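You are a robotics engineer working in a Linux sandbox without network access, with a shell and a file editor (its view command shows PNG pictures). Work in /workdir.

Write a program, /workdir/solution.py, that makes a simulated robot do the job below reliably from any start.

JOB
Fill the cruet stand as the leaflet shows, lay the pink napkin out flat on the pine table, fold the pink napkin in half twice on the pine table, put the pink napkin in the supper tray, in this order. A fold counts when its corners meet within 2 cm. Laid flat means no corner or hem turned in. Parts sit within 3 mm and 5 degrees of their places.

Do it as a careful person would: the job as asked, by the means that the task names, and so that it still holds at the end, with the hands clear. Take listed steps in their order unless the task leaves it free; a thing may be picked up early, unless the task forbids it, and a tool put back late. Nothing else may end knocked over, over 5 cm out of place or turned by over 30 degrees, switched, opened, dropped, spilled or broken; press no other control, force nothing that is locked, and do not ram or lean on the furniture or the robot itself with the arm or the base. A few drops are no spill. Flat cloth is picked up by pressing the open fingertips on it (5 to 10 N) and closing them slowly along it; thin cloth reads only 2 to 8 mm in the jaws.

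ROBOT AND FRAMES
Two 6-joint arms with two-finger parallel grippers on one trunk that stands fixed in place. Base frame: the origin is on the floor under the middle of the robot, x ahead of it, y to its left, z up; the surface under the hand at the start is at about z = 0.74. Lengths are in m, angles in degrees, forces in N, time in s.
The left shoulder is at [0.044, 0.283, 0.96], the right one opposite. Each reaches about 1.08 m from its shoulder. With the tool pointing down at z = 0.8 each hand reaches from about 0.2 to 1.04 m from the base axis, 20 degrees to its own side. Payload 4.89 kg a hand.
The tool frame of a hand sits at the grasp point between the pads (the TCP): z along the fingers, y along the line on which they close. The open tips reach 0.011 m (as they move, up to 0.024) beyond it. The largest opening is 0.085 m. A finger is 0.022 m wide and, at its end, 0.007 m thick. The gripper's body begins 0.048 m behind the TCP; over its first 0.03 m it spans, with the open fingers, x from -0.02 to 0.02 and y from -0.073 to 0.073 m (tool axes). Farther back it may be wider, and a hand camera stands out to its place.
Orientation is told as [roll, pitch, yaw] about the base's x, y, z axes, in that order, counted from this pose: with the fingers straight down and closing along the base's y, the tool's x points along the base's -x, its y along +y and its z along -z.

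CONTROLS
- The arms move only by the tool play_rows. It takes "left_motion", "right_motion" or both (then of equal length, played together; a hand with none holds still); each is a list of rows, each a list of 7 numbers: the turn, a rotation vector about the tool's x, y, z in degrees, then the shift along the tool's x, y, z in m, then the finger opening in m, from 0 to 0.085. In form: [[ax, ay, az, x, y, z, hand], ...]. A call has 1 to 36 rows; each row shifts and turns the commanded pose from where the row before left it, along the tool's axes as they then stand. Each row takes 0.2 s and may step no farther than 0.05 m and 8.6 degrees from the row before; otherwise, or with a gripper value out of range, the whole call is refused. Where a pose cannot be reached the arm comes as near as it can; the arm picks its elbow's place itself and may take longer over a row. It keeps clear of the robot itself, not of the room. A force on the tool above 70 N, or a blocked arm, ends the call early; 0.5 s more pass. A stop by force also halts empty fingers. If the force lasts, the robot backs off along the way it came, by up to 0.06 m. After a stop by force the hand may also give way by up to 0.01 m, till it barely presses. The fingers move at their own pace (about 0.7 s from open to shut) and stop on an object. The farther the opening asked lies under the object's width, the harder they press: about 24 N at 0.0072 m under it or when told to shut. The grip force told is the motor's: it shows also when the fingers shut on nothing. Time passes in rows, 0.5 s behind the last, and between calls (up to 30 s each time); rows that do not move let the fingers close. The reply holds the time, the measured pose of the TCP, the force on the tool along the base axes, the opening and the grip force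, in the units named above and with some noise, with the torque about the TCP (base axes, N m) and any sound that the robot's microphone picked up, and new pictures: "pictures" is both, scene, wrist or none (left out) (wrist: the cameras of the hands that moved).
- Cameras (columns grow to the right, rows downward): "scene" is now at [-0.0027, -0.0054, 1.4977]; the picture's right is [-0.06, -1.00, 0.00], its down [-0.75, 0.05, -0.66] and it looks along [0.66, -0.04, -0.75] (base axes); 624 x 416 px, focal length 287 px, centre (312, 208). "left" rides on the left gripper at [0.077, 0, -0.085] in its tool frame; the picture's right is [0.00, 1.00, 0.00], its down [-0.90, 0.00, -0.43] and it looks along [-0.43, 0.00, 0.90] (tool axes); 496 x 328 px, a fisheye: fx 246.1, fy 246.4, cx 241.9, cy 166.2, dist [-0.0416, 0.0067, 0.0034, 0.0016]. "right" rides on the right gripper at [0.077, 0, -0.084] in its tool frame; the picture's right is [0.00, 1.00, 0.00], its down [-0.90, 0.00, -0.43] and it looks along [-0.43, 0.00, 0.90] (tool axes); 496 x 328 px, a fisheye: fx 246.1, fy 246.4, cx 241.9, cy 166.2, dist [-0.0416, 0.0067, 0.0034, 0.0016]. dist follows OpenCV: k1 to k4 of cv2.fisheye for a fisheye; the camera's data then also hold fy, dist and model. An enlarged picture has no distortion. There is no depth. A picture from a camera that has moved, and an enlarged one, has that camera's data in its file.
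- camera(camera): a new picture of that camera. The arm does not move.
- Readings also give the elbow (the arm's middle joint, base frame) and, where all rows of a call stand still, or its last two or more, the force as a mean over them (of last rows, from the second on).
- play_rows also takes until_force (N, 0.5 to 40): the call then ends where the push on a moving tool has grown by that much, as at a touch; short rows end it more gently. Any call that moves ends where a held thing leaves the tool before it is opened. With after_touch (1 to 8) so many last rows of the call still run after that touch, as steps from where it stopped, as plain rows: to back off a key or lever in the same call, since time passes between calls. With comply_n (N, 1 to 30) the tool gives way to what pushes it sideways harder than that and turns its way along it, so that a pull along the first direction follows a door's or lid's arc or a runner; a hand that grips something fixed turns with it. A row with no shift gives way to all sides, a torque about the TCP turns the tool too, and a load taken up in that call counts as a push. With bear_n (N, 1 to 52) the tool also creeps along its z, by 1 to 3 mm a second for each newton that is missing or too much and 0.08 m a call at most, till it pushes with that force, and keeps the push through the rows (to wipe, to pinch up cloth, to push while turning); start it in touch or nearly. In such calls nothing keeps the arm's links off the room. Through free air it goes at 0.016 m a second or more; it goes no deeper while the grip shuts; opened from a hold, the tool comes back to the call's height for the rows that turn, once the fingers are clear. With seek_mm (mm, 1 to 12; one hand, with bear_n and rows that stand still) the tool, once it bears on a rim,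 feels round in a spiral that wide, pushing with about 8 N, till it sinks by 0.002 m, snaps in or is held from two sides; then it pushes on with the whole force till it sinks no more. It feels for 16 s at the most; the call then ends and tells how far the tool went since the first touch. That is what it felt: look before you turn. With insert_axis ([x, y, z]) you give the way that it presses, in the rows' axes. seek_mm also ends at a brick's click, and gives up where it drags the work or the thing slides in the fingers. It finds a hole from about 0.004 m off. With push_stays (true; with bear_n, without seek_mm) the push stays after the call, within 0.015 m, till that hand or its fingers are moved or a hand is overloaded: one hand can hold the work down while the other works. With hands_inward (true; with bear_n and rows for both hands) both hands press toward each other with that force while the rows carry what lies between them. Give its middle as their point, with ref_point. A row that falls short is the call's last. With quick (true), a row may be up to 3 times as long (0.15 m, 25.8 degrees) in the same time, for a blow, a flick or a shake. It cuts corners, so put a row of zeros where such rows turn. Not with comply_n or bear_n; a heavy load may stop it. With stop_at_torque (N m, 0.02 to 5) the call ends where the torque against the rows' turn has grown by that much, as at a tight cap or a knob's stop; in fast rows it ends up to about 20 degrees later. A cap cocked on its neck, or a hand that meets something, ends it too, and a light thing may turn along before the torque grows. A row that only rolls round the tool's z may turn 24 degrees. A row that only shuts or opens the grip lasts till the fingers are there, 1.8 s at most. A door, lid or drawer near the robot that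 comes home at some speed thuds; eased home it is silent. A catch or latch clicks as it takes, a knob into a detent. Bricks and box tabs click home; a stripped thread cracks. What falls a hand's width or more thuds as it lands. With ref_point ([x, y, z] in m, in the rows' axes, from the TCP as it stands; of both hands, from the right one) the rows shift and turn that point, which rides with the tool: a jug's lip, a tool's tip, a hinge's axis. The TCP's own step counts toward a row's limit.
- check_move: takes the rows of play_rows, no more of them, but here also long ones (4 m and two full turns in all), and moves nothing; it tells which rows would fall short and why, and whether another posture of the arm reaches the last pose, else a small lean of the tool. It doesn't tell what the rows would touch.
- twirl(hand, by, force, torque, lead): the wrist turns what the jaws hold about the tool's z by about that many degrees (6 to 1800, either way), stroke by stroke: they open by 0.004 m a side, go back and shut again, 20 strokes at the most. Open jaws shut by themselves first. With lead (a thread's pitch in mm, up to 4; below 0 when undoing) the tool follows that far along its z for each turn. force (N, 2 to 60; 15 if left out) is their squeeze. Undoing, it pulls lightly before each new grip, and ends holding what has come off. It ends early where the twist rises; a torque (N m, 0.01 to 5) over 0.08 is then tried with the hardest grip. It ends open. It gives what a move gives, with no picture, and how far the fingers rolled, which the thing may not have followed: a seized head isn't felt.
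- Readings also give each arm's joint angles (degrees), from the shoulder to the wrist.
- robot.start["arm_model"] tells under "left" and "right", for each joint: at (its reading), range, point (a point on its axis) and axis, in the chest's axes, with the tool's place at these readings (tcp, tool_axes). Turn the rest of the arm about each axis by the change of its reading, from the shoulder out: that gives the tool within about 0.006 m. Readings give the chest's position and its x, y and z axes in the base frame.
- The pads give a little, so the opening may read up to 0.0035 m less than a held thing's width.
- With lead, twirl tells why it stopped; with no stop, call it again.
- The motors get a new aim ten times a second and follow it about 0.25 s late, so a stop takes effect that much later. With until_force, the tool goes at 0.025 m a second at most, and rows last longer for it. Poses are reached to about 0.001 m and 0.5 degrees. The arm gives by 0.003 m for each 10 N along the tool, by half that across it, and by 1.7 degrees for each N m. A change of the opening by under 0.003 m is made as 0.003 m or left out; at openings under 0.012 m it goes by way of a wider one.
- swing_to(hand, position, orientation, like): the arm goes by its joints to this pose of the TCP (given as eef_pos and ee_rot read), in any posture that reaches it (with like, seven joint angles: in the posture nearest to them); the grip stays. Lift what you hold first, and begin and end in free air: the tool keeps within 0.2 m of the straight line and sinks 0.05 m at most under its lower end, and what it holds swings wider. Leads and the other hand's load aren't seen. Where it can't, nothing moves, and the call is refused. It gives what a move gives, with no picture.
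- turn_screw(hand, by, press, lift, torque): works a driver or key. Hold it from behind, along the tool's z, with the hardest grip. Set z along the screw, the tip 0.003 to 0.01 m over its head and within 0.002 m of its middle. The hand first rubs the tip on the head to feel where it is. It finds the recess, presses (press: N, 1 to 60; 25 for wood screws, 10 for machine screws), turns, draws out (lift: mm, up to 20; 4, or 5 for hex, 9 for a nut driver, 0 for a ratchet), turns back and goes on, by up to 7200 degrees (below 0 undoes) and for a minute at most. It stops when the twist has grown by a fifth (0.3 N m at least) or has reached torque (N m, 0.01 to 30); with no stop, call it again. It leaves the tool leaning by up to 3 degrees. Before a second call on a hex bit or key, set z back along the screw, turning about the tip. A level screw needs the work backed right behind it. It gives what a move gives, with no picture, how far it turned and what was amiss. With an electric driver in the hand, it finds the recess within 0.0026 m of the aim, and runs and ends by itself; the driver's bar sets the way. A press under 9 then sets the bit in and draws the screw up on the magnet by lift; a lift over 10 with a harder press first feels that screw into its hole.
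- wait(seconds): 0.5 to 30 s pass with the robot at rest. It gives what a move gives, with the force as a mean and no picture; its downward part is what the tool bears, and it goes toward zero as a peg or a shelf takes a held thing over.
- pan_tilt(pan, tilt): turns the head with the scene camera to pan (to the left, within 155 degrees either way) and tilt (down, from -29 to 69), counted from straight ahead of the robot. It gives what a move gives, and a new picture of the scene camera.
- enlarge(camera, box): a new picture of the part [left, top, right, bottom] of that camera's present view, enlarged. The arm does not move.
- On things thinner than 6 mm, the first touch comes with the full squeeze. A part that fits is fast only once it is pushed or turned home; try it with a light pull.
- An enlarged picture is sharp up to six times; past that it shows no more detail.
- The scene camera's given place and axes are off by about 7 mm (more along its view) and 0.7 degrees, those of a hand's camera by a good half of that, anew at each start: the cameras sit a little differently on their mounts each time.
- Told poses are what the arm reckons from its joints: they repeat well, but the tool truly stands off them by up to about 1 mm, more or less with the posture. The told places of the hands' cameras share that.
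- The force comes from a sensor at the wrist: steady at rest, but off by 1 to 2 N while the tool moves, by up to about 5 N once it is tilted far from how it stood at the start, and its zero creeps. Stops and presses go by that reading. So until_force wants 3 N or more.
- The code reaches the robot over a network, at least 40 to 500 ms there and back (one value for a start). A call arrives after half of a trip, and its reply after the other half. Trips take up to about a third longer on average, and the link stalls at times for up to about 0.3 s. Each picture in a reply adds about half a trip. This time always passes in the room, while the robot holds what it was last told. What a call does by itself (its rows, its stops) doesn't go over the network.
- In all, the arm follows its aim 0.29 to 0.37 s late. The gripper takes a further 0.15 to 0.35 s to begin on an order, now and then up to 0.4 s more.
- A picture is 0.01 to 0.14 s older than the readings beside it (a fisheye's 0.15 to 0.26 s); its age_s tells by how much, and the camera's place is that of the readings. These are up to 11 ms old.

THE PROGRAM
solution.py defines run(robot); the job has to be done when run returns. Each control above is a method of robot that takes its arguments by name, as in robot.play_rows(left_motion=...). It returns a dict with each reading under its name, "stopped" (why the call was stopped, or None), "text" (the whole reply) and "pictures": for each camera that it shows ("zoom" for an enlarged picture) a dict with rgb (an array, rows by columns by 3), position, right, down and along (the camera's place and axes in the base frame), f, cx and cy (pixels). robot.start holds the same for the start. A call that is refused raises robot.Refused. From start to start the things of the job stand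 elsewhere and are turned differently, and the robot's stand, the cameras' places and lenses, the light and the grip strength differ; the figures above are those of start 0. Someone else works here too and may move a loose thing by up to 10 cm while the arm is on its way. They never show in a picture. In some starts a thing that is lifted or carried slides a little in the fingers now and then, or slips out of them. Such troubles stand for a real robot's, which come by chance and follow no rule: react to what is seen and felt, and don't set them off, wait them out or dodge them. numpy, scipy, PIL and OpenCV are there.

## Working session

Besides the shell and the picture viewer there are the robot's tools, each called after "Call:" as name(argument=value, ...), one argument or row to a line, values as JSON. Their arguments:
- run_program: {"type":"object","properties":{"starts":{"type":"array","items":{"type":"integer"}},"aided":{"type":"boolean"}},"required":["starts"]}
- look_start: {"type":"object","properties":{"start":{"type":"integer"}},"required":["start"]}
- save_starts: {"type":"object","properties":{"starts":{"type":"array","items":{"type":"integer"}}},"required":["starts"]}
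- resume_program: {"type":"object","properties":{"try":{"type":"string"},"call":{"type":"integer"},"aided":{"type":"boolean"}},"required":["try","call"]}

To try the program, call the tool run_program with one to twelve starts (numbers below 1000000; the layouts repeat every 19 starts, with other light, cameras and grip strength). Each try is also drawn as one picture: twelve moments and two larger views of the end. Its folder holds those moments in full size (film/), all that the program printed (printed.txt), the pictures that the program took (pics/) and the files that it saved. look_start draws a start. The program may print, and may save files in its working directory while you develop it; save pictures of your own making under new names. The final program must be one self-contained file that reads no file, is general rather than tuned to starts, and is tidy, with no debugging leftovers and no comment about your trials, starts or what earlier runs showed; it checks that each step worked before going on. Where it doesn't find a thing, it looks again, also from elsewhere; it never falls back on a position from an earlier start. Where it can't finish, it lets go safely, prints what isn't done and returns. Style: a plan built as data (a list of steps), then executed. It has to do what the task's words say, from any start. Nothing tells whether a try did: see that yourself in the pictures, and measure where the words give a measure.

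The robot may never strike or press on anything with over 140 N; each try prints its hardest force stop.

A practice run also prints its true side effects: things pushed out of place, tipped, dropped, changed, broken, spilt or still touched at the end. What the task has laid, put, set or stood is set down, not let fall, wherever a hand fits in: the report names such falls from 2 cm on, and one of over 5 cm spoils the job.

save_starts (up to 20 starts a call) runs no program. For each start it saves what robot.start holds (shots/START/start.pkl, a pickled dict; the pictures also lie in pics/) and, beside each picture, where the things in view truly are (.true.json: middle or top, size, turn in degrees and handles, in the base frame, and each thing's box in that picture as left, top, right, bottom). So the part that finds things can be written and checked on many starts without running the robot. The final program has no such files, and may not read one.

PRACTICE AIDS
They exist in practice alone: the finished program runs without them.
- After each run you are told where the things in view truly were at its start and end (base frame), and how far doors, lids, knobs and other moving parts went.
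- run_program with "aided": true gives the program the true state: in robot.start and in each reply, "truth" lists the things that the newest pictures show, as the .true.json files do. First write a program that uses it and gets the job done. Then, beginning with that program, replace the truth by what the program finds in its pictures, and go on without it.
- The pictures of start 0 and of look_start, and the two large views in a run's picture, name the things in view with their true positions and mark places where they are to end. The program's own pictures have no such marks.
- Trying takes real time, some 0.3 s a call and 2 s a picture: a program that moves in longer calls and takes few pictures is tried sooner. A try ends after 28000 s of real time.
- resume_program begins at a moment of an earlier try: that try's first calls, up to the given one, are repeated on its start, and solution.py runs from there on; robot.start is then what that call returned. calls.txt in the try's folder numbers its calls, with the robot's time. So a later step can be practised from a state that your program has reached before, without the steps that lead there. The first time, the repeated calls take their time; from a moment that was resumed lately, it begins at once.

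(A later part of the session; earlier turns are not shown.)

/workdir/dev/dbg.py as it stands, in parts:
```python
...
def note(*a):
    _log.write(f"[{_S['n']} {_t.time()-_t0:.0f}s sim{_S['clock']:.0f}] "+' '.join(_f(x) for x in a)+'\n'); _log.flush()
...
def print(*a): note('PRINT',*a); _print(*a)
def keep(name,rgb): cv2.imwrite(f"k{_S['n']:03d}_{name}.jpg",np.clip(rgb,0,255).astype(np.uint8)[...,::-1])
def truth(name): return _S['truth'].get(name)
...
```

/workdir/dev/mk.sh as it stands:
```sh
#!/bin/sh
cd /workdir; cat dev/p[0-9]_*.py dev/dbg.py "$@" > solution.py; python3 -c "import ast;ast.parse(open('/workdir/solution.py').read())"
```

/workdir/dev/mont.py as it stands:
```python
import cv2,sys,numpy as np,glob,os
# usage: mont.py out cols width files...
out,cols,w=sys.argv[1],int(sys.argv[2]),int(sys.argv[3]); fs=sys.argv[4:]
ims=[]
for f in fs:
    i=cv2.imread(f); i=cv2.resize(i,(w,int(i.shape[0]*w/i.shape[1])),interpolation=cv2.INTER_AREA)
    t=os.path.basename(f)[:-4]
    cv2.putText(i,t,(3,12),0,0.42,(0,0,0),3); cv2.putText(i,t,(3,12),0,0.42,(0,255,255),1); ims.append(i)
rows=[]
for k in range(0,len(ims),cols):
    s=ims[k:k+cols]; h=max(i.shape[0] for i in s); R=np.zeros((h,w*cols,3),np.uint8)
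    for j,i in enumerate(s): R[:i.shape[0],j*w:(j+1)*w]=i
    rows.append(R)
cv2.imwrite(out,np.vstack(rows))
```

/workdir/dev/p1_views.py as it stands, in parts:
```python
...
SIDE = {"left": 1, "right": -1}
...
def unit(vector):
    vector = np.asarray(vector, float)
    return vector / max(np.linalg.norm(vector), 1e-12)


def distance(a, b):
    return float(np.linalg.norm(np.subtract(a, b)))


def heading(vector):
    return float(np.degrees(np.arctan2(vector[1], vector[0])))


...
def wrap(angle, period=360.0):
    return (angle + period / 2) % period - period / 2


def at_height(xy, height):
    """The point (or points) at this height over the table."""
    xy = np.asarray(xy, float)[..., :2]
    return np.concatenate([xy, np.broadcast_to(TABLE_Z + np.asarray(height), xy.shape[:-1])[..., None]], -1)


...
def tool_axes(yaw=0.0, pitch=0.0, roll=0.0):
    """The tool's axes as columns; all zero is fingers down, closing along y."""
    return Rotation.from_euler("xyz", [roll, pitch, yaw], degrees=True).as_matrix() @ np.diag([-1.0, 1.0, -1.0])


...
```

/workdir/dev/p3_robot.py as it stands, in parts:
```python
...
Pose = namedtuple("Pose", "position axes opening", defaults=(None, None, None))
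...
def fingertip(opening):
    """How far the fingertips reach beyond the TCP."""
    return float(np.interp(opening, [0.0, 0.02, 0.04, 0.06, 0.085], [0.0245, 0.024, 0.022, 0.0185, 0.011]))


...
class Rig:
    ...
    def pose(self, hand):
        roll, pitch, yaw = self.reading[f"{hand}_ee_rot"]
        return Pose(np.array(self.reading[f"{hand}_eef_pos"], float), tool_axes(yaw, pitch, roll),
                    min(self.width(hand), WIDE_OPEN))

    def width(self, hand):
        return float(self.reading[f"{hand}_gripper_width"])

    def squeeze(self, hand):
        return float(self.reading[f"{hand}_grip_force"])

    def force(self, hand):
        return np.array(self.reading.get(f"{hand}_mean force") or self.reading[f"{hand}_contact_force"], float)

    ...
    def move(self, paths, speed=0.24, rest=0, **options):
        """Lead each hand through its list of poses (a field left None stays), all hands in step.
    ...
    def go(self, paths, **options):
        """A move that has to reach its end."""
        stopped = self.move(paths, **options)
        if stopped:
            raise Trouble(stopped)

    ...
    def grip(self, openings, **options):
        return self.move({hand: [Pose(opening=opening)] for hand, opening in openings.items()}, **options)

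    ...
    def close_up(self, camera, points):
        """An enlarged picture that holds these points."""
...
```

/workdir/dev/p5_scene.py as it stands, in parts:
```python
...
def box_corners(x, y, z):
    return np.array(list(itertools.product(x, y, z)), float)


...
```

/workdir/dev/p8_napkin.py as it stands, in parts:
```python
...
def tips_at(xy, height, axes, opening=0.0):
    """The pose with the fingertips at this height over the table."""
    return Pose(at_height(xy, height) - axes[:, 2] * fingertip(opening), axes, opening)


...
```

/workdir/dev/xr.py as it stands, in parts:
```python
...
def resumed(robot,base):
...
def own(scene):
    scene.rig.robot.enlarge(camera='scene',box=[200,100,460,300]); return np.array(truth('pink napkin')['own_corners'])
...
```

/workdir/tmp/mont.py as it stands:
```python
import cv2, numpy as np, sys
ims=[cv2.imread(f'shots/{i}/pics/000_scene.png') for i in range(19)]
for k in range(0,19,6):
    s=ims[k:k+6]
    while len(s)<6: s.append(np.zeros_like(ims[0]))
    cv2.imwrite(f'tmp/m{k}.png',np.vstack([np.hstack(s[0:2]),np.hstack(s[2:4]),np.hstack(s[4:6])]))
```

```bash
cd /workdir; for s in 2 21 40 59 78 97; do echo $s; grep -E "grab|RES|Error|Trouble:" runs/016_start$s/log.txt | cut -d']' -f2- | cut -c1-110 | tr '\n' ';'; echo; done; cat > tmp/an.py <<'E'
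import json,glob,sys,numpy as np
T=[json.loads(l) for f in glob.glob(f'runs/{sys.argv[1]}_*/trials.jsonl') for l in open(f)]
print(len(T))
for t in T: t['ok']=t['w']>=0.0012
for k in sys.argv[2:]:
    print(k,' | '.join(f"{v}: {np.mean([t['ok'] for t in T if t[k]==v]):.2f} n{sum(t[k]==v for t in T)} m{np.mean([t['m'] for t in T if t[k]==v]):.3f}" for v in sorted({t[k] for t in T})))
E
python3 tmp/an.py 016 opening margin tilt bias force steps hand way k
```

```text
2
   grab 0 [(0.0016, 0.24)];   grab 0 [(0.0, 0.21)];   grab 1 [(0.0, 0.14)];   grab 2 [(0.0016, 0.24)]; RES heap open 0.66 top 0.777 sides [0.302 0.205 0.177 0.193] z [0.741 0.777 0.741 0.741];   grab 0 [(0.0, 0.08), (0.0007, 0.08)];   grab 1 [(0.0007, 0.08), (0.0, 0.15)];   grab 2 [(0.0005, 0.13), (0.0021, 0.17)];   grab 3 [(0.0021, 0.1)]; RES pass open 0.51 top 0.78 sides [0.281 0.24  0.231 0.097] z [0.741 0.757 0.748 0.741];   grab 0 [(0.0016, 0.12), (0.0, 0.02)];   grab 1 [(0.0016, 0.09)]; RES pass open 0.55 top 0.774 sides [0.29  0.237 0.254 0.102] z [0.741 0.748 0.746 0.741];   grab 0 [(0.0, 0.02), (0.0021, -0.07)];   grab 1 [(0.0016, 0.04)]; RES pass open 0.57 top 0.771 sides [0.267 0.248 0.263 0.115] z [0.747 0.745 0.744 0.741];   grab 0 [(0.0021, -0.05), (0.0021, -0.1)]; RES pass open 0.56 top 0.767 sides [0.265 0.261 0.251 0.105] z [0.741 0.757 0.744 0.741];   grab 0 [(0.0, 0.11), (0.0053, -0.08)];   grab 1 [(0.0, 0.03)];   grab 2 [(0.0, 0.09)];   grab 3 [(0.0016, 0.1)]; RES pass open 0.68 top 0.767 sides [0.212 0.261 0.247 0.245] z [0.741 0.762 0.741 0.741];   grab 0 [(0.0016, 0.14), (0.0032, -0.17)]; RES pass open 0.72 top 0.773 sides [0.184 0.254 0.246 0.305] z [0.741 0.766 0.741 0.741];
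21
   grab 0 [(0.0, 0.12)];   grab 1 [(0.0017, 0.36)];   grab 0 [(0.0, 0.18)];   grab 1 [(0.0017, 0.12)]; RES heap open 0.74 top 0.779 sides [0.305 0.246 0.198 0.2  ] z [0.741 0.776 0.741 0.741];   grab 0 [(0.0, 0.19), (0.0, -0.04)];   grab 1 [(0.0, 0.12), (0.0, -0.04)];   grab 2 [(0.0, 0.27), (0.0, 0.07)];   grab 3 [(0.0019, 0.24), (0.0103, 0.04)]; RES pass open 0.89 top 0.77 sides [0.254 0.269 0.239 0.3  ] z [0.741 0.742 0.741 0.741];   grab 0 [(0.0017, 0.36), (0.0, -0.12)];   grab 1 [(0.0007, 0.16)];   grab 2 [(0.0, 0.27)];   grab 3 [(0.0019, 0.22)]; RES pass open 0.95 top 0.757 sides [0.297 0.267 0.257 0.293] z [0.741 0.741 0.741 0.741];   grab 0 [(0.0017, 0.24), (0.0, 0.19)];   grab 1 [(0.0, 0.18)];   grab 2 [(0.0019, 0.17)]; RES pass open 0.95 top 0.758 sides [0.297 0.279 0.27  0.289] z [0.741 0.741 0.741 0.741];   grab 0 [(0.0017, 0.31), (0.0, 0.12)];   grab 1 [(0.0012, 0.18)]; RES pass open 0.91 top 0.763 sides [0.299 0.287 0.258 0.283] z [0.741 0.741 0.741 0.741];   grab 0 [(0.0, 0.06), (0.0, 0.04)];   grab 1 [(0.0017, 0.04), (0.0017, 0.04)]; RES pass open 0.91 top 0.76 sides [0.248 0.262 0.263 0.305] z [0.741 0.745 0.741 0.741];   grab 0 [(0.0017, 0.3), (0.0, 0.1)];   grab 1 [(0.0, 0.14)];   grab 2 [(0.0017, 0.14)]; RES pass open 0.96 top 0.751 sides [0.304 0.292 0.269 0.299] z [0.741 0.741 0.741 0.741];   grab 0 [(0.0017, 0.36), (0.0, 0.13)];   grab 1 [(0.0007, 0.21)];   grab 2 [(0.0, 0.12)];   grab 3 [(0.0, 0.17)];    held=grab(scene,pair(c,way),{h:diagonal(bed,way,h) for h in HANDS},0.026,0.004);  File "solution.py", line 1566, in grab;<run_path>.Trouble: no pinch;
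40
   grab 0 [(0.0021, 0.24)];   grab 0 [(0.0, 0.25)];   grab 1 [(0.0, 0.25)];   grab 2 [(0.0021, 0.19)]; RES heap open 0.85 top 0.767 sides [0.302 0.282 0.296 0.209] z [0.741 0.741 0.741 0.741];   grab 0 [(0.0, 0.09), (0.0016, 0.02)];   grab 1 [(0.0, 0.09)];   grab 2 [(0.0, 0.09)];   grab 3 [(0.0016, 0.19)]; RES pass open 0.93 top 0.768 sides [0.255 0.295 0.305 0.301] z [0.742 0.741 0.741 0.741];   grab 0 [(0.0021, 0.17), (0.0, 0.13)];   grab 1 [(0.0013, 0.11)]; RES pass open 0.31 top 0.782 sides [0.23  0.042 0.113 0.254] z [0.75  0.741 0.741 0.74 ];   grab 0 [(0.0021, -0.06), (0.0, 0.08)];   grab 1 [(0.0016, -0.03)]; RES pass open 0.33 top 0.788 sides [0.202 0.246 0.265 0.244] z [0.753 0.745 0.741 0.743];   grab 0 [(0.0016, 0.13), (0.0016, -0.12)]; RES pass open 0.49 top 0.771 sides [0.225 0.298 0.297 0.282] z [0.76  0.748 0.745 0.743];   grab 0 [(0.0008, 0.03), (0.0, 0.02)];   grab 1 [(0.0, 0.17), (0.0016, 0.19)];   grab 2 [(0.0, 0.03)];   grab 3 [(0.0021, 0.11)]; RES pass open 0.49 top 0.781 sides [0.282 0.301 0.297 0.253] z [0.749 0.749 0.741 0.741];
59
   grab 0 [(0.0, 0.19)];   grab 1 [(0.0019, 0.1)];   grab 0 [(0.0, 0.13)];   grab 1 [(0.0, 0.13)];   grab 2 [(0.0011, 0.26)];   grab 3 [(0.0019, 0.19)]; RES heap open 0.4 top 0.794 sides [0.211 0.096 0.199 0.134] z [0.741 0.743 0.741 0.741];   grab 0 [(0.0015, 0.17), (0.0027, -0.06)]; RES pass open 0.47 top 0.777 sides [0.302 0.11  0.115 0.241] z [0.741 0.741 0.745 0.741];   grab 0 [(0.0019, 0.18), (0.0015, 0.09)]; RES pass open 0.37 top 0.773 sides [0.268 0.03  0.014 0.259] z [0.741 0.741 0.741 0.741];   grab 0 [(0.0019, 0.14), (0.0019, -0.03)]; RES pass open 0.68 top 0.766 sides [0.278 0.258 0.252 0.21 ] z [0.741 0.741 0.741 0.741];   grab 0 [(0.0019, 0.1), (0.0, 0.17)];   grab 1 [(0.0, 0.23)];   grab 2 [(0.0019, 0.11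)]; RES pass open 0.77 top 0.772 sides [0.261 0.269 0.3   0.194] z [0.758 0.763 0.741 0.749];    held=grab(scene,pair(c,way),{h:diagonal(bed,way,h) for h in HANDS},0.026,0.004);  File "solution.py", line 1562, in grab;<run_path>.Trouble: the left hand fell short;
78
   grab 0 [(0.002, 0.18)];   grab 0 [(0.0, 0.14)];   grab 1 [(0.0, 0.15)];   grab 2 [(0.002, 0.07)]; RES heap open 0.71 top 0.782 sides [0.302 0.201 0.279 0.194] z [0.741 0.741 0.741 0.741];   grab 0 [(0.0, 0.17), (0.0017, 0.21)];   grab 1 [(0.0, 0.21)];   grab 2 [(0.0, 0.2)];   grab 3 [(0.002, 0.19)]; RES pass open 0.9 top 0.768 sides [0.266 0.294 0.295 0.301] z [0.742 0.741 0.741 0.741];   grab 0 [(0.002, 0.13), (0.0, 0.05)];   grab 1 [(0.0, 0.1)];   grab 2 [(0.002, 0.17)]; RES pass open 0.96 top 0.75 sides [0.295 0.3   0.3   0.288] z [0.743 0.741 0.741 0.741];
97
   grab 0 [(0.0019, 0.21)];   grab 0 [(0.0, 0.07)];   grab 1 [(0.0, 0.09)];   grab 2 [(0.0019, 0.14)]; RES heap open 0.68 top 0.778 sides [0.299 0.227 0.16  0.204] z [0.741 0.778 0.741 0.741];   grab 0 [(0.0, 0.1), (0.0, 0.18)];   grab 1 [(0.0, 0.08), (0.0, 0.12)];   grab 2 [(0.0, 0.05), (0.0015, 0.2)];   grab 3 [(0.0019, 0.06)]; RES pass open 0.89 top 0.763 sides [0.279 0.235 0.224 0.305] z [0.741 0.76  0.741 0.741];   grab 0 [(0.0019, 0.23), (0.0, 0.06)];   grab 1 [(0.0, 0.1)];   grab 2 [(0.0019, 0.19)]; RES pass open 0.96 top 0.753 sides [0.3   0.301 0.306 0.284] z [0.741 0.741 0.741 0.741];
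50
opening 0.02: 0.52 n21 m0.046 | 0.025: 0.81 n16 m0.084 | 0.03: 0.46 n13 m0.088
margin 0.002: 0.36 n14 m0.062 | 0.005: 0.61 n18 m0.050 | 0.008: 0.78 n18 m0.094
tilt 0.0: 0.82 n17 m-0.013 | 1.5: 0.58 n12 m0.129 | 3.0: 0.43 n21 m0.102
bias -0.5: 0.76 n17 m0.073 | 0.0: 0.50 n20 m0.053 | 1.0: 0.54 n13 m0.090
force 5.0: 0.60 n20 m0.061 | 8.0: 0.61 n18 m0.069 | 12.0: 0.58 n12 m0.083
steps 2: 0.62 n8 m0.069 | 4: 0.61 n18 m0.076 | 8: 0.58 n24 m0.064
hand left: 0.48 n25 m0.077 | right: 0.72 n25 m0.062
way -1: 0.65 n20 m0.049 | 1: 0.57 n30 m0.083
k 0: 0.70 n10 m0.011 | 1: 0.70 n10 m0.117 | 2: 0.50 n10 m0.086 | 3: 0.50 n10 m0.061 | 4: 0.60 n10 m0.071
```

```bash
cd /workdir; python3 - <<'E'
import json,glob,numpy as np
T=[dict(json.loads(l),f_=f[14:16]) for f in glob.glob('runs/016_*/trials.jsonl') for l in open(f)]
for t in sorted(T,key=lambda t:t['m']/max(t['f'],1)/(t['opening']/2+0.0035)):
    print(f"{t['hand'][0]} bal{t['m']/max(t['f'],1)/(t['opening']/2+0.0035):5.2f} f{t['f']:4.1f} o{t['opening']*1e3:.0f} mg{t['margin']*1e3:.0f} ti{t['tilt']} b{t['bias']:4} st{t['steps']} z{(t['z']-0.74)*1e3:.1f} w{t['w']*1e3:.1f} lift{t['lift']*1e3:3.0f} mv{t['moved']*1e3:3.0f} dg{t['diag0']*1e3:.0f}>{t['diag1']*1e3:.0f} z2 {(t['z2']-0.74)*1e3:.0f} t{t['t']:.0f}")
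E
grep -n RES runs/016_start78/log.txt | cut -c1-60
```

```text
r bal-3.64 f 2.1 o30 mg5 ti3.0 b 1.0 st8 z0.6 w0.0 lift-14 mv  2 dg428>425 z2 -14 t13
r bal-1.97 f 5.5 o30 mg5 ti0.0 b-0.5 st8 z0.7 w1.5 lift 15 mv -1 dg426>427 z2 0 t10
r bal-1.59 f 1.6 o25 mg2 ti0.0 b 0.0 st2 z1.6 w1.5 lift  5 mv 10 dg425>407 z2 -29 t7
l bal-1.50 f 1.3 o20 mg5 ti1.5 b 0.0 st8 z1.4 w0.0 lift  1 mv  2 dg422>427 z2 1 t18
r bal-1.16 f 9.5 o20 mg8 ti0.0 b 0.0 st4 z1.2 w2.0 lift  6 mv 12 dg416>417 z2 1 t8
l bal-1.14 f 6.8 o20 mg2 ti0.0 b 0.0 st8 z1.2 w0.0 lift  1 mv -4 dg425>426 z2 1 t23
l bal-0.37 f 9.4 o20 mg8 ti0.0 b 0.0 st4 z1.0 w1.4 lift  2 mv 10 dg420>427 z2 1 t8
r bal-0.32 f 5.0 o25 mg5 ti3.0 b 0.0 st8 z2.2 w0.0 lift  1 mv -0 dg421>423 z2 1 t18
l bal-0.30 f 5.2 o25 mg8 ti0.0 b-0.5 st4 z1.2 w2.0 lift 12 mv  9 dg422>417 z2 1 t7
r bal-0.28 f10.3 o20 mg2 ti0.0 b-0.5 st2 z1.3 w1.9 lift 10 mv  3 dg417>416 z2 1 t7
l bal-0.26 f 4.0 o25 mg8 ti3.0 b-0.5 st8 z2.1 w2.0 lift 11 mv  9 dg420>422 z2 1 t18
l bal-0.19 f10.2 o25 mg5 ti0.0 b 1.0 st8 z1.0 w2.0 lift 10 mv 20 dg418>420 z2 1 t8
r bal-0.18 f10.9 o20 mg5 ti0.0 b 0.0 st4 z1.3 w0.0 lift  1 mv -8 dg423>428 z2 1 t8
l bal 0.04 f 7.1 o25 mg5 ti0.0 b-0.5 st4 z1.2 w1.4 lift  7 mv  4 dg427>423 z2 1 t7
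r bal 0.05 f 6.2 o25 mg5 ti0.0 b-0.5 st2 z1.4 w2.0 lift 10 mv  7 dg417>412 z2 1 t11
r bal 0.13 f 6.1 o25 mg2 ti3.0 b 1.0 st4 z1.7 w0.0 lift  1 mv  6 dg423>420 z2 1 t11
l bal 0.17 f 6.0 o20 mg2 ti3.0 b-0.5 st8 z1.8 w0.0 lift  1 mv  2 dg427>425 z2 1 t20
r bal 0.35 f 6.4 o20 mg2 ti1.5 b 1.0 st4 z1.4 w0.0 lift  1 mv  1 dg423>423 z2 1 t7
r bal 0.43 f 3.8 o20 mg5 ti0.0 b 0.0 st4 z1.2 w2.0 lift 10 mv 11 dg417>417 z2 1 t17
r bal 0.60 f 5.8 o30 mg8 ti3.0 b 0.0 st4 z2.4 w0.0 lift -7 mv -3 dg426>428 z2 -7 t12
l bal 0.65 f 4.4 o20 mg8 ti1.5 b 1.0 st4 z1.3 w0.0 lift  1 mv  0 dg422>422 z2 1 t7
l bal 0.68 f 6.7 o30 mg8 ti1.5 b 0.0 st4 z1.5 w2.0 lift 11 mv 17 dg417>418 z2 1 t11
l bal 0.68 f 7.2 o30 mg8 ti0.0 b 0.0 st8 z1.7 w1.9 lift  9 mv 16 dg416>413 z2 1 t10
l bal 0.80 f11.0 o30 mg2 ti1.5 b-0.5 st8 z1.4 w0.0 lift  1 mv -0 dg426>425 z2 1 t9
r bal 0.91 f10.1 o30 mg2 ti3.0 b 0.0 st8 z1.8 w0.0 lift  1 mv  2 dg420>421 z2 1 t8
l bal 0.96 f10.3 o20 mg5 ti3.0 b-0.5 st2 z1.6 w0.0 lift  1 mv  2 dg425>426 z2 1 t7
l bal 1.03 f 4.4 o20 mg8 ti0.0 b-0.5 st2 z1.0 w0.0 lift  1 mv -4 dg421>423 z2 1 t11
l bal 1.03 f11.1 o30 mg8 ti3.0 b-0.5 st4 z2.0 w2.0 lift  9 mv 11 dg417>420 z2 1 t8
r bal 1.09 f 4.5 o20 mg5 ti0.0 b 1.0 st2 z1.2 w2.0 lift 11 mv 19 dg418>417 z2 1 t11
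l bal 1.21 f 6.0 o30 mg2 ti3.0 b 1.0 st8 z2.2 w0.0 lift  1 mv  3 dg423>421 z2 1 t13
r bal 1.25 f10.9 o20 mg5 ti3.0 b 0.0 st8 z1.5 w1.9 lift  8 mv  8 dg422>417 z2 1 t9
r bal 1.25 f 6.9 o30 mg8 ti1.5 b-0.5 st8 z2.1 w1.9 lift  7 mv 10 dg419>422 z2 1 t23
l bal 1.25 f 3.5 o25 mg2 ti3.0 b 0.0 st8 z2.0 w0.0 lift  1 mv  5 dg428>424 z2 1 t19
r bal 1.34 f 6.2 o20 mg5 ti3.0 b 1.0 st8 z1.9 w1.9 lift 10 mv 16 dg421>419 z2 1 t20
l bal 1.39 f 3.9 o20 mg5 ti0.0 b 0.0 st8 z1.4 w1.9 lift 12 mv  8 dg413>414 z2 1 t8
l bal 1.40 f 6.6 o30 mg8 ti3.0 b 1.0 st2 z2.2 w0.0 lift  1 mv 12 dg421>411 z2 1 t11
l bal 1.47 f 9.0 o20 mg5 ti1.5 b 0.0 st4 z0.9 w0.0 lift  1 mv -0 dg424>422 z2 1 t11
r bal 1.62 f 4.8 o30 mg8 ti1.5 b-0.5 st4 z2.0 w2.0 lift  8 mv 12 dg416>417 z2 1 t7
l bal 1.68 f 3.4 o20 mg2 ti3.0 b 0.0 st4 z1.3 w0.0 lift  1 mv  3 dg423>423 z2 1 t17
r bal 1.73 f 3.7 o20 mg2 ti1.5 b-0.5 st8 z1.1 w2.0 lift 12 mv  3 dg417>417 z2 1 t28
r bal 1.76 f 9.0 o25 mg8 ti3.0 b-0.5 st4 z1.6 w2.0 lift  5 mv 12 dg414>416 z2 1 t11
r bal 1.89 f 4.2 o25 mg8 ti0.0 b-0.5 st8 z1.5 w2.0 lift  8 mv 11 dg420>414 z2 1 t19
l bal 1.95 f 2.4 o30 mg5 ti3.0 b 0.0 st8 z2.3 w0.0 lift  1 mv  2 dg422>421 z2 1 t28
r bal 2.01 f 6.8 o25 mg5 ti1.5 b 1.0 st4 z1.6 w2.0 lift  9 mv 22 dg417>416 z2 1 t7
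r bal 2.11 f 6.6 o20 mg8 ti1.5 b 1.0 st8 z1.3 w1.7 lift  6 mv 19 dg416>418 z2 1 t13
l bal 2.37 f 3.2 o20 mg2 ti3.0 b 0.0 st8 z2.0 w1.9 lift 14 mv  5 dg417>419 z2 1 t13
r bal 2.42 f 4.7 o25 mg8 ti3.0 b 1.0 st8 z2.2 w1.5 lift 17 mv 13 dg427>426 z2 -7 t8
r bal 2.80 f 3.3 o25 mg8 ti3.0 b-0.5 st8 z2.2 w1.9 lift  9 mv 10 dg420>421 z2 1 t18
l bal 3.27 f 5.3 o25 mg5 ti1.5 b 0.0 st4 z1.6 w1.9 lift 12 mv 11 dg414>417 z2 1 t12
l bal 6.45 f 1.9 o25 mg2 ti3.0 b 1.0 st2 z1.9 w1.9 lift 14 mv 18 dg419>417 z2 1 t7
10:[71 410s sim134] RES heap open 0.71 top 0.782 sides [0.30
18:[112 662s sim214] RES pass open 0.9 top 0.768 sides [0.26
25:[145 871s sim280] RES pass open 0.96 top 0.75 sides [0.29
```

```bash
cd /workdir; grep -n RES runs/015_start21/log.txt | cut -c1-50; cat > dev/x5.py <<'E'
def _run(robot):
    scene=resumed(robot,'015_start21'); rig=scene.rig
    c=own(scene); note(c.ravel(),distance(c[0],c[2]),distance(c[1],c[3]))
    def drag(i,inset,force,d,opening,speed):
        c=own(scene); inw=unit((c.mean(0)-c[i])[:2]); hand='left' if c[i,1]>c[:,1].mean() else 'right'
        yaw=min(wrap(heading(inw)+np.array([90,-90])),key=abs); p=tips_at(c[i,:2]+inset*inw,0.006,tool_axes(yaw),opening)
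        rig.go({hand:[p._replace(position=p.position+[0,0,0.05]),p]})
        rig.move({hand:[Pose()]*8},bear_n=force); z=rig.pose(hand).position[2]-fingertip(opening)-0.74
        rig.move({hand:[Pose(rig.aim[hand].position+np.append(inw,0)*d)]},speed=speed,bear_n=force); f=rig.reading[hand+'_contact_force']
        rig.go({hand:[Pose(at_height(rig.aim[hand].position,0.06))]}); c2=own(scene)
        note('drag',i,inset,force,d,opening,speed,'z',z,'ft',np.array(f)[:2]@inw,'fz',f[2],'moved',((c2-c)[:,:2]@inw*1000).round(0))
        rig.go({hand:[Pose(at_height([0.5,0.42*SIDE[hand]],0.25),tool_axes())]})
    drag(0,0.04,7,-0.015,0.0,0.02)
    drag(2,0.04,3,-0.015,0.0,0.02)
    drag(0,0.04,15,-0.015,0.0,0.02)
    drag(2,0.04,7,-0.015,0.0,0.004)
    drag(0,0.05,7,-0.015,0.04,0.02)
    drag(2,0.04,7,-0.015,0.0,0.07)
    drag(1,0.015,7,0.015,0.0,0.02)
    drag(3,0.005,7,0.015,0.0,0.02)
    drag(0,-0.015,7,0.025,0.0,0.02)
E
sh dev/mk.sh dev/xr.py dev/x5.py
```

```text
11:[67 378s sim127] RES heap open 0.85 top 0.766 s
18:[97 533s sim180] RES 0 open 0.97 top 0.754 side
24:[120 650s sim230] RES 1 open 0.99 top 0.749 sid
30:[143 764s sim272] RES 2 open 0.97 top 0.761 sid
37:[173 947s sim331] RES 3 open 0.98 top 0.753 sid
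43:[196 1122s sim375] RES 4 open 0.95 top 0.758 si
```

Call:
resume_program(
  try="015_start21",
  call=120,
  aided=true,
)

```text
start 21: the program ran to its end; ended at 328 s after 68 calls; force stops 0; side effects: none; picture: runs/017_start21/film.png
truly, at the start (base frame, m): cruet stand middle [0.713, 0.416, 0.779], turned 89.0 degrees; salt pot middle [0.601, 0.253, 0.773], turned -48.0 degrees; pepper pot middle [0.54, 0.557, 0.773], turned -32.0 degrees; vinegar bottle middle [0.464, 0.532, 0.789], turned -45.0 degrees; oil bottle middle [0.41, 0.429, 0.789], turned -55.0 degrees; mustard pot middle [0.421, 0.288, 0.761], turned 2.0 degrees; mustard lid middle [0.604, 0.429, 0.753], turned -136.0 degrees; pink napkin middle [0.521, 0.106, 0.76], its own corners [[0.56, 0.167, 0.741], [0.575, 0.041, 0.743], [0.431, 0.024, 0.741], [0.403, 0.149, 0.741]], 25% lying open; pine table top [0.7, 0.08, 0.74], turned -90.0 degrees; supper tray top [0.682, -0.296, 0.744], turned -73.0 degrees
truly, at the end (base frame, m): cruet stand middle [0.713, 0.416, 0.779], turned 89.0 degrees; salt pot middle [0.601, 0.253, 0.773], turned -48.0 degrees; pepper pot middle [0.54, 0.557, 0.773], turned -32.0 degrees; vinegar bottle middle [0.464, 0.532, 0.789], turned -45.0 degrees; oil bottle middle [0.41, 0.429, 0.789], turned -55.0 degrees; mustard pot middle [0.42, 0.289, 0.761], turned 2.0 degrees; mustard lid middle [0.604, 0.429, 0.753], turned -136.0 degrees; pink napkin middle [0.619, 0.027, 0.741], its own corners [[0.728, 0.217, 0.741], [0.806, -0.079, 0.742], [0.509, -0.164, 0.745], [0.435, 0.128, 0.741]], 99% lying open; pine table top [0.7, 0.08, 0.74], turned -90.0 degrees; supper tray top [0.682, -0.296, 0.744], turned -73.0 degrees;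 supper tray middle [0.682, -0.296, 0.749], turned -73.0 degrees
```

```bash
cd /workdir; cat runs/017*/log.txt | cut -c1-200
```

```text
[0 0s sim0] cwd /workdir/runs/017_start21
[5 593s sim231] [ 0.727  0.216  0.741  0.804 -0.076  0.741  0.51  -0.163  0.746  0.438  0.13   0.741] 0.4368 0.42
[11 609s sim239] drag 0 0.04 7 -0.015 0 0.02 z 0.0008 ft 2.123 fz 7.2 moved [-15.  -6. -13.  -9.]
[18 627s sim249] drag 2 0.04 3 -0.015 0 0.02 z 0.0007 ft 1.505 fz 2.4 moved [-14.  -8. -15.  -9.]
[25 653s sim260] drag 0 0.04 15 -0.015 0 0.02 z 0.0008 ft 3.808 fz 14.1 moved [-14.  -7. -13.  -9.]
[32 686s sim273] drag 2 0.04 7 -0.015 0 0.004 z 0.0006 ft 1.698 fz 6.2 moved [-13.  -8. -13.  -8.]
[39 711s sim283] drag 0 0.05 7 -0.015 0.04 0.02 z 0.0019 ft 2.716 fz 7.7 moved [-14.  -8. -14.  -7.]
[46 734s sim293] drag 2 0.04 7 -0.015 0 0.07 z 0.0006 ft 2.104 fz 6.3 moved [-13.  -7. -13.  -9.]
[53 759s sim303] drag 1 0.015 7 0.015 0 0.02 z 0.0008 ft -2.517 fz 5.9 moved [ 0. -3.  0.  0.]
[60 783s sim314] drag 3 0.005 7 0.015 0 0.02 z 0.0007 ft -1.178 fz 7.2 moved [ 0.  0.  0. -2.]
[67 800s sim325] drag 0 -0.015 7 0.025 0 0.02 z -0.0003 ft -3.719 fz 6.7 moved [1. 0. 0. 0.]
[68 803s sim328] END
```

```bash
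cd /workdir; cat > dev/x5.py <<'E'
def _run(robot):
    scene=resumed(robot,'015_start21'); rig=scene.rig
    def trial(i,opening,margin,force,slant=0):
        c=own(scene); inw=unit((c.mean(0)-c[i])[:2]); hand='left' if c[i,1]>c[:,1].mean() else 'right'
        yaw=min(wrap(heading(inw)+slant+np.array([90,-90])),key=abs); p=tips_at(c[i,:2]+(margin+opening/2)*inw,0.006,tool_axes(yaw),opening)
        rig.go({hand:[p._replace(position=p.position+[0,0,0.05]),p]})
        rig.move({hand:[Pose()]*8},bear_n=force,push_stays=True)
        def shot(tag):
            t=rig.pose(hand); t=t.position+t.axes[:,2]*0.024
            v=rig.close_up(hand,[t+d for d in box_corners((-0.022,0.022),(-0.022,0.022),(-0.005,0.01))]); keep(f'c{i}',v.rgb)
            k=np.array(truth('pink napkin')['own_corners'])
            note(i,tag,'w',rig.width(hand),'g',rig.squeeze(hand),'fz',rig.force(hand)[2],'z',rig.pose(hand).position[2],'corner',round(1000*(k[i]-c[i])[:2]@inw),k[i,2],'far',round(1000*(k[(i+2)%4]-c[(i+2)%4])[:2]@inw),'top',truth('pink napkin')['top_z'])
        shot('down')
        for o in (0.7,0.45,0.25):
            rig.move({hand:[Pose(opening=opening*o)]},rest=1,bear_n=force,push_stays=True); shot(o)
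        rig.move({hand:[Pose(opening=0.0)]},rest=2,bear_n=force,push_stays=True); shot(0)
        rig.move({hand:[Pose(at_height(rig.aim[hand].position,0.045))]},speed=0.06); shot('up')
        rig.grip({hand:0.04}); rig.go({hand:[Pose(at_height(rig.aim[hand].position,0.1)),Pose(at_height([0.5,0.42*SIDE[hand]],0.25),tool_axes())]})
    trial(0,0.03,0.003,7); trial(1,0.03,0.008,7); trial(3,0.03,0.003,10); trial(2,0.04,0.005,7)
E
sh dev/mk.sh dev/xr.py dev/x5.py
```

```text
(no output)
```

Call:
resume_program(
  try="015_start21",
  call=120,
  aided=true,
)

```text
start 21: the program ran to its end; ended at 313 s after 68 calls; force stops 0; side effects: none; picture: runs/018_start21/film.png
truly, at the start (base frame, m): cruet stand middle [0.713, 0.416, 0.779], turned 89.0 degrees; salt pot middle [0.601, 0.253, 0.773], turned -48.0 degrees; pepper pot middle [0.54, 0.557, 0.773], turned -32.0 degrees; vinegar bottle middle [0.464, 0.532, 0.789], turned -45.0 degrees; oil bottle middle [0.41, 0.429, 0.789], turned -55.0 degrees; mustard pot middle [0.421, 0.288, 0.761], turned 2.0 degrees; mustard lid middle [0.604, 0.429, 0.753], turned -136.0 degrees; pink napkin middle [0.521, 0.106, 0.76], its own corners [[0.56, 0.167, 0.741], [0.575, 0.041, 0.743], [0.431, 0.024, 0.741], [0.403, 0.149, 0.741]], 25% lying open; pine table top [0.7, 0.08, 0.74], turned -90.0 degrees; supper tray top [0.682, -0.296, 0.744], turned -73.0 degrees
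truly, at the end (base frame, m): cruet stand middle [0.713, 0.416, 0.779], turned 89.0 degrees; salt pot middle [0.601, 0.253, 0.773], turned -48.0 degrees; pepper pot middle [0.54, 0.557, 0.773], turned -32.0 degrees; vinegar bottle middle [0.464, 0.532, 0.789], turned -45.0 degrees; oil bottle middle [0.41, 0.429, 0.789], turned -55.0 degrees; mustard pot middle [0.42, 0.289, 0.761], turned 2.0 degrees; mustard lid middle [0.604, 0.429, 0.753], turned -136.0 degrees; pink napkin middle [0.617, 0.024, 0.741], its own corners [[0.724, 0.209, 0.745], [0.797, -0.075, 0.741], [0.514, -0.159, 0.741], [0.439, 0.125, 0.741]], 97% lying open; pine table top [0.7, 0.08, 0.74], turned -90.0 degrees; supper tray top [0.682, -0.296, 0.744], turned -73.0 degrees; supper tray middle [0.682, -0.296, 0.749], turned -73.0 degrees
```

```bash
cd /workdir; cat runs/018*/log.txt | cut -d']' -f2-; python3 dev/mont.py tmp/m.png 6 260 runs/018*/k*.jpg
```

```text
 cwd /workdir/runs/018_start21
 0 down w 0.0305 g 0.5 fz 6.08 z 0.7647 corner -1 0.74 far 0 top 0.749
 0 0.7 w 0.0209 g 0.6 fz 7.68 z 0.7656 corner 4 0.74 far -2 top 0.749
 0 0.45 w 0.0127 g 0.1 fz 7.09 z 0.7658 corner 8 0.74 far -8 top 0.75
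 0 0.25 w 0.0067 g 0.2 fz 7.06 z 0.7658 corner 10 0.74 far -11 top 0.75
 0 0 w 0 g 19.1 fz 6.86 z 0.7655 corner 15 0.74 far -13 top 0.751
 0 up w 0 g 19.5 fz 0.7 z 0.7817 corner -8 0.741 far -13 top 0.75
 1 down w 0.0305 g 0.3 fz 5.1 z 0.7648 corner 0 0.74 far 0 top 0.75
 1 0.7 w 0.0209 g 0.9 fz 7.08 z 0.7653 corner 4 0.74 far 0 top 0.751
 1 0.45 w 0.0108 g 0.4 fz 6.39 z 0.7656 corner 10 0.74 far -4 top 0.752
 1 0.25 w 0.006 g 0.6 fz 6.89 z 0.7653 corner 12 0.74 far -7 top 0.753
 1 0 w 0.0017 g 42.8 fz 6.85 z 0.7652 corner 14 0.74 far -9 top 0.753
 1 up w 0.0017 g 42.9 fz -0.8 z 0.7812 corner 18 0.749 far -9 top 0.769
 3 down w 0.03 g 0.7 fz 9.1 z 0.7646 corner 0 0.74 far 0 top 0.753
 3 0.7 w 0.0199 g 0.6 fz 10.48 z 0.7651 corner 6 0.74 far 0 top 0.752
 3 0.45 w 0.0125 g 0.9 fz 10.13 z 0.7653 corner 9 0.74 far -5 top 0.751
 3 0.25 w 0.0067 g 0.3 fz 9.21 z 0.7653 corner 13 0.74 far -7 top 0.752
 3 0 w 0.0019 g 35 fz 9.61 z 0.7651 corner 15 0.74 far -10 top 0.752
 3 up w 0.0019 g 35.2 fz 0.9 z 0.7814 corner 11 0.752 far -10 top 0.769
 2 down w 0.0401 g 1 fz 6.97 z 0.7637 corner 0 0.74 far 0 top 0.751
 2 0.7 w 0.0269 g 1 fz 6.93 z 0.7651 corner 7 0.74 far -5 top 0.751
 2 0.45 w 0.0168 g 1.2 fz 7.73 z 0.7655 corner 12 0.74 far -12 top 0.751
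 2 0.25 w 0.0065 g 0.7 fz 6.89 z 0.7655 corner 17 0.74 far -17 top 0.751
 2 0 w 0 g 23.7 fz 7.02 z 0.7652 corner 21 0.74 far -17 top 0.754
 2 up w 0 g 23.6 fz -0.6 z 0.7815 corner -6 0.741 far -17 top 0.751
 END
```

View /workdir/tmp/m.png

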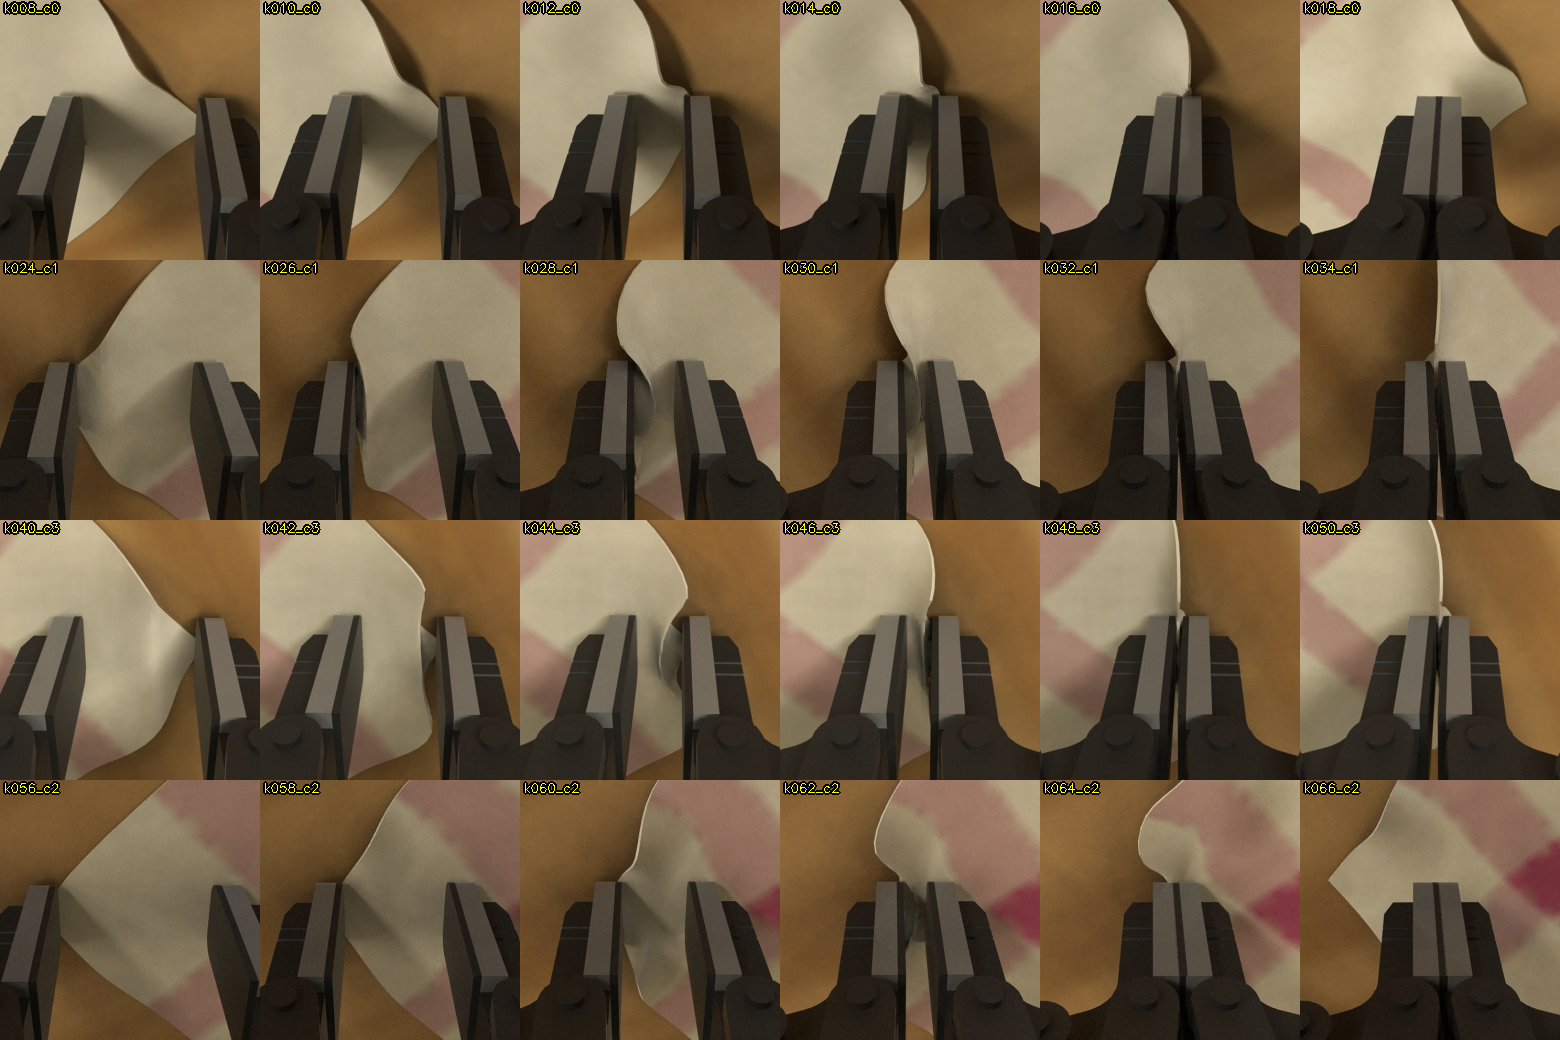

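```bash
cd /workdir; cat > dev/x5.py <<'E'
def _run(robot):
    scene=resumed(robot,'015_start21'); rig=scene.rig
    def trial(i,j,opening,margin,side,force,pics=False):
        c=own(scene); inw=unit((c[(i+j)%4]-c[i])[:2]); lat=unit((c[(i-j)%4]-c[i])[:2]); hand='left' if c[i,1]>c[:,1].mean() else 'right'
        yaw=min(wrap(heading(inw)+np.array([90,-90])),key=lambda y:abs(y+20*SIDE[hand])); p=tips_at(c[i,:2]+(margin+opening/2)*inw+side*lat,0.006,tool_axes(yaw),opening)
        rig.go({hand:[p._replace(position=p.position+[0,0,0.05]),p]})
        def shot():
            t=rig.pose(hand); t=t.position+t.axes[:,2]*0.024
            if pics: keep(f'c{i}',rig.close_up(hand,[t+d for d in box_corners((-0.03,0.03),(-0.03,0.03),(-0.02,0.01))]).rgb)
        rig.move({hand:[Pose()]*7+[Pose(p.position+p.axes[:,0]*0.0002*(k+1),None,o) for k,o in enumerate(np.linspace(opening,0.007,5)[1:])]},rest=1,bear_n=force)
        rig.grip({hand:0.0})
        rig.move({hand:[Pose(at_height(rig.aim[hand].position,0.045))]},speed=0.06); w=rig.width(hand); shot()
        rig.grip({hand:0.045}); rig.go({hand:[Pose(at_height(rig.aim[hand].position,0.07))]}); shot()
        rig.go({hand:[Pose(at_height([0.55,0.3*SIDE[hand]],0.15),tool_axes())]})
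        c2=own(scene)
        note(i,j,opening,margin,side,force,'w',w,'len',round(1000*distance(c[i],c[(i+j)%4])),round(1000*distance(c2[i],c2[(i+j)%4])),'z',c2[i,2],'top',truth('pink napkin')['top_z'])
    for i in range(4): trial(i,1,0.024,0.004,0.012,8,True)
    for i in range(4): trial(i,-1,0.018,0.004,0.012,8,True)
    for i in range(4): trial(i,1,0.03,0.004,0.008,8,True)
E
sh dev/mk.sh dev/xr.py dev/x5.py
```

```text
(no output)
```

Call:
resume_program(
  try="015_start21",
  call=120,
  aided=true,
)

```text
start 21: the program ran to its end; ended at 416 s after 136 calls; force stops 0; side effects: none; picture: runs/019_start21/film.png
truly, at the start (base frame, m): cruet stand middle [0.713, 0.416, 0.779], turned 89.0 degrees; salt pot middle [0.601, 0.253, 0.773], turned -48.0 degrees; pepper pot middle [0.54, 0.557, 0.773], turned -32.0 degrees; vinegar bottle middle [0.464, 0.532, 0.789], turned -45.0 degrees; oil bottle middle [0.41, 0.429, 0.789], turned -55.0 degrees; mustard pot middle [0.421, 0.288, 0.761], turned 2.0 degrees; mustard lid middle [0.604, 0.429, 0.753], turned -136.0 degrees; pink napkin middle [0.521, 0.106, 0.76], its own corners [[0.56, 0.167, 0.741], [0.575, 0.041, 0.743], [0.431, 0.024, 0.741], [0.403, 0.149, 0.741]], 25% lying open; pine table top [0.7, 0.08, 0.74], turned -90.0 degrees; supper tray top [0.682, -0.296, 0.744], turned -73.0 degrees
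truly, at the end (base frame, m): cruet stand middle [0.713, 0.416, 0.779], turned 89.0 degrees; salt pot middle [0.601, 0.253, 0.773], turned -48.0 degrees; pepper pot middle [0.54, 0.557, 0.773], turned -32.0 degrees; vinegar bottle middle [0.464, 0.532, 0.789], turned -45.0 degrees; oil bottle middle [0.41, 0.429, 0.789], turned -55.0 degrees; mustard pot middle [0.42, 0.289, 0.761], turned 2.0 degrees; mustard lid middle [0.604, 0.429, 0.753], turned -136.0 degrees; pink napkin middle [0.609, 0.019, 0.741], its own corners [[0.681, 0.229, 0.741], [0.811, -0.05, 0.741], [0.535, -0.187, 0.741], [0.407, 0.088, 0.742]], 99% lying open; pine table top [0.7, 0.08, 0.74], turned -90.0 degrees; supper tray top [0.682, -0.296, 0.744], turned -73.0 degrees; supper tray middle [0.682, -0.296, 0.749], turned -73.0 degrees; cruet leaflet middle [0.944, 0.25, 0.873], turned -90.0 degrees
```

```bash
cd /workdir; cat runs/019*/log.txt | cut -d']' -f2-; python3 dev/mont.py tmp/m.png 8 195 runs/019*/k*.jpg
```

```text
 cwd /workdir/runs/019_start21
 0 1 0.024 0.004 0.012 8 w 0 len 302 302 z 0.741 top 0.75
 1 1 0.024 0.004 0.012 8 w 0.0017 len 305 301 z 0.741 top 0.751
 2 1 0.024 0.004 0.012 8 w 0.0012 len 303 294 z 0.741 top 0.752
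 3 1 0.024 0.004 0.012 8 w 0.0017 len 306 306 z 0.741 top 0.75
 0 -1 0.018 0.004 0.012 8 w 0 len 306 306 z 0.741 top 0.75
 1 -1 0.018 0.004 0.012 8 w 0 len 309 311 z 0.741 top 0.75
 2 -1 0.018 0.004 0.012 8 w 0 len 310 313 z 0.741 top 0.75
 3 -1 0.018 0.004 0.012 8 w 0 len 305 307 z 0.743 top 0.746
 0 1 0.03 0.004 0.008 8 w 0 len 312 309 z 0.741 top 0.752
 1 1 0.03 0.004 0.008 8 w 0 len 313 307 z 0.741 top 0.75
 2 1 0.03 0.004 0.008 8 w 0.0012 len 310 301 z 0.741 top 0.753
 3 1 0.03 0.004 0.008 8 w 0.0012 len 311 308 z 0.742 top 0.751
 END
```

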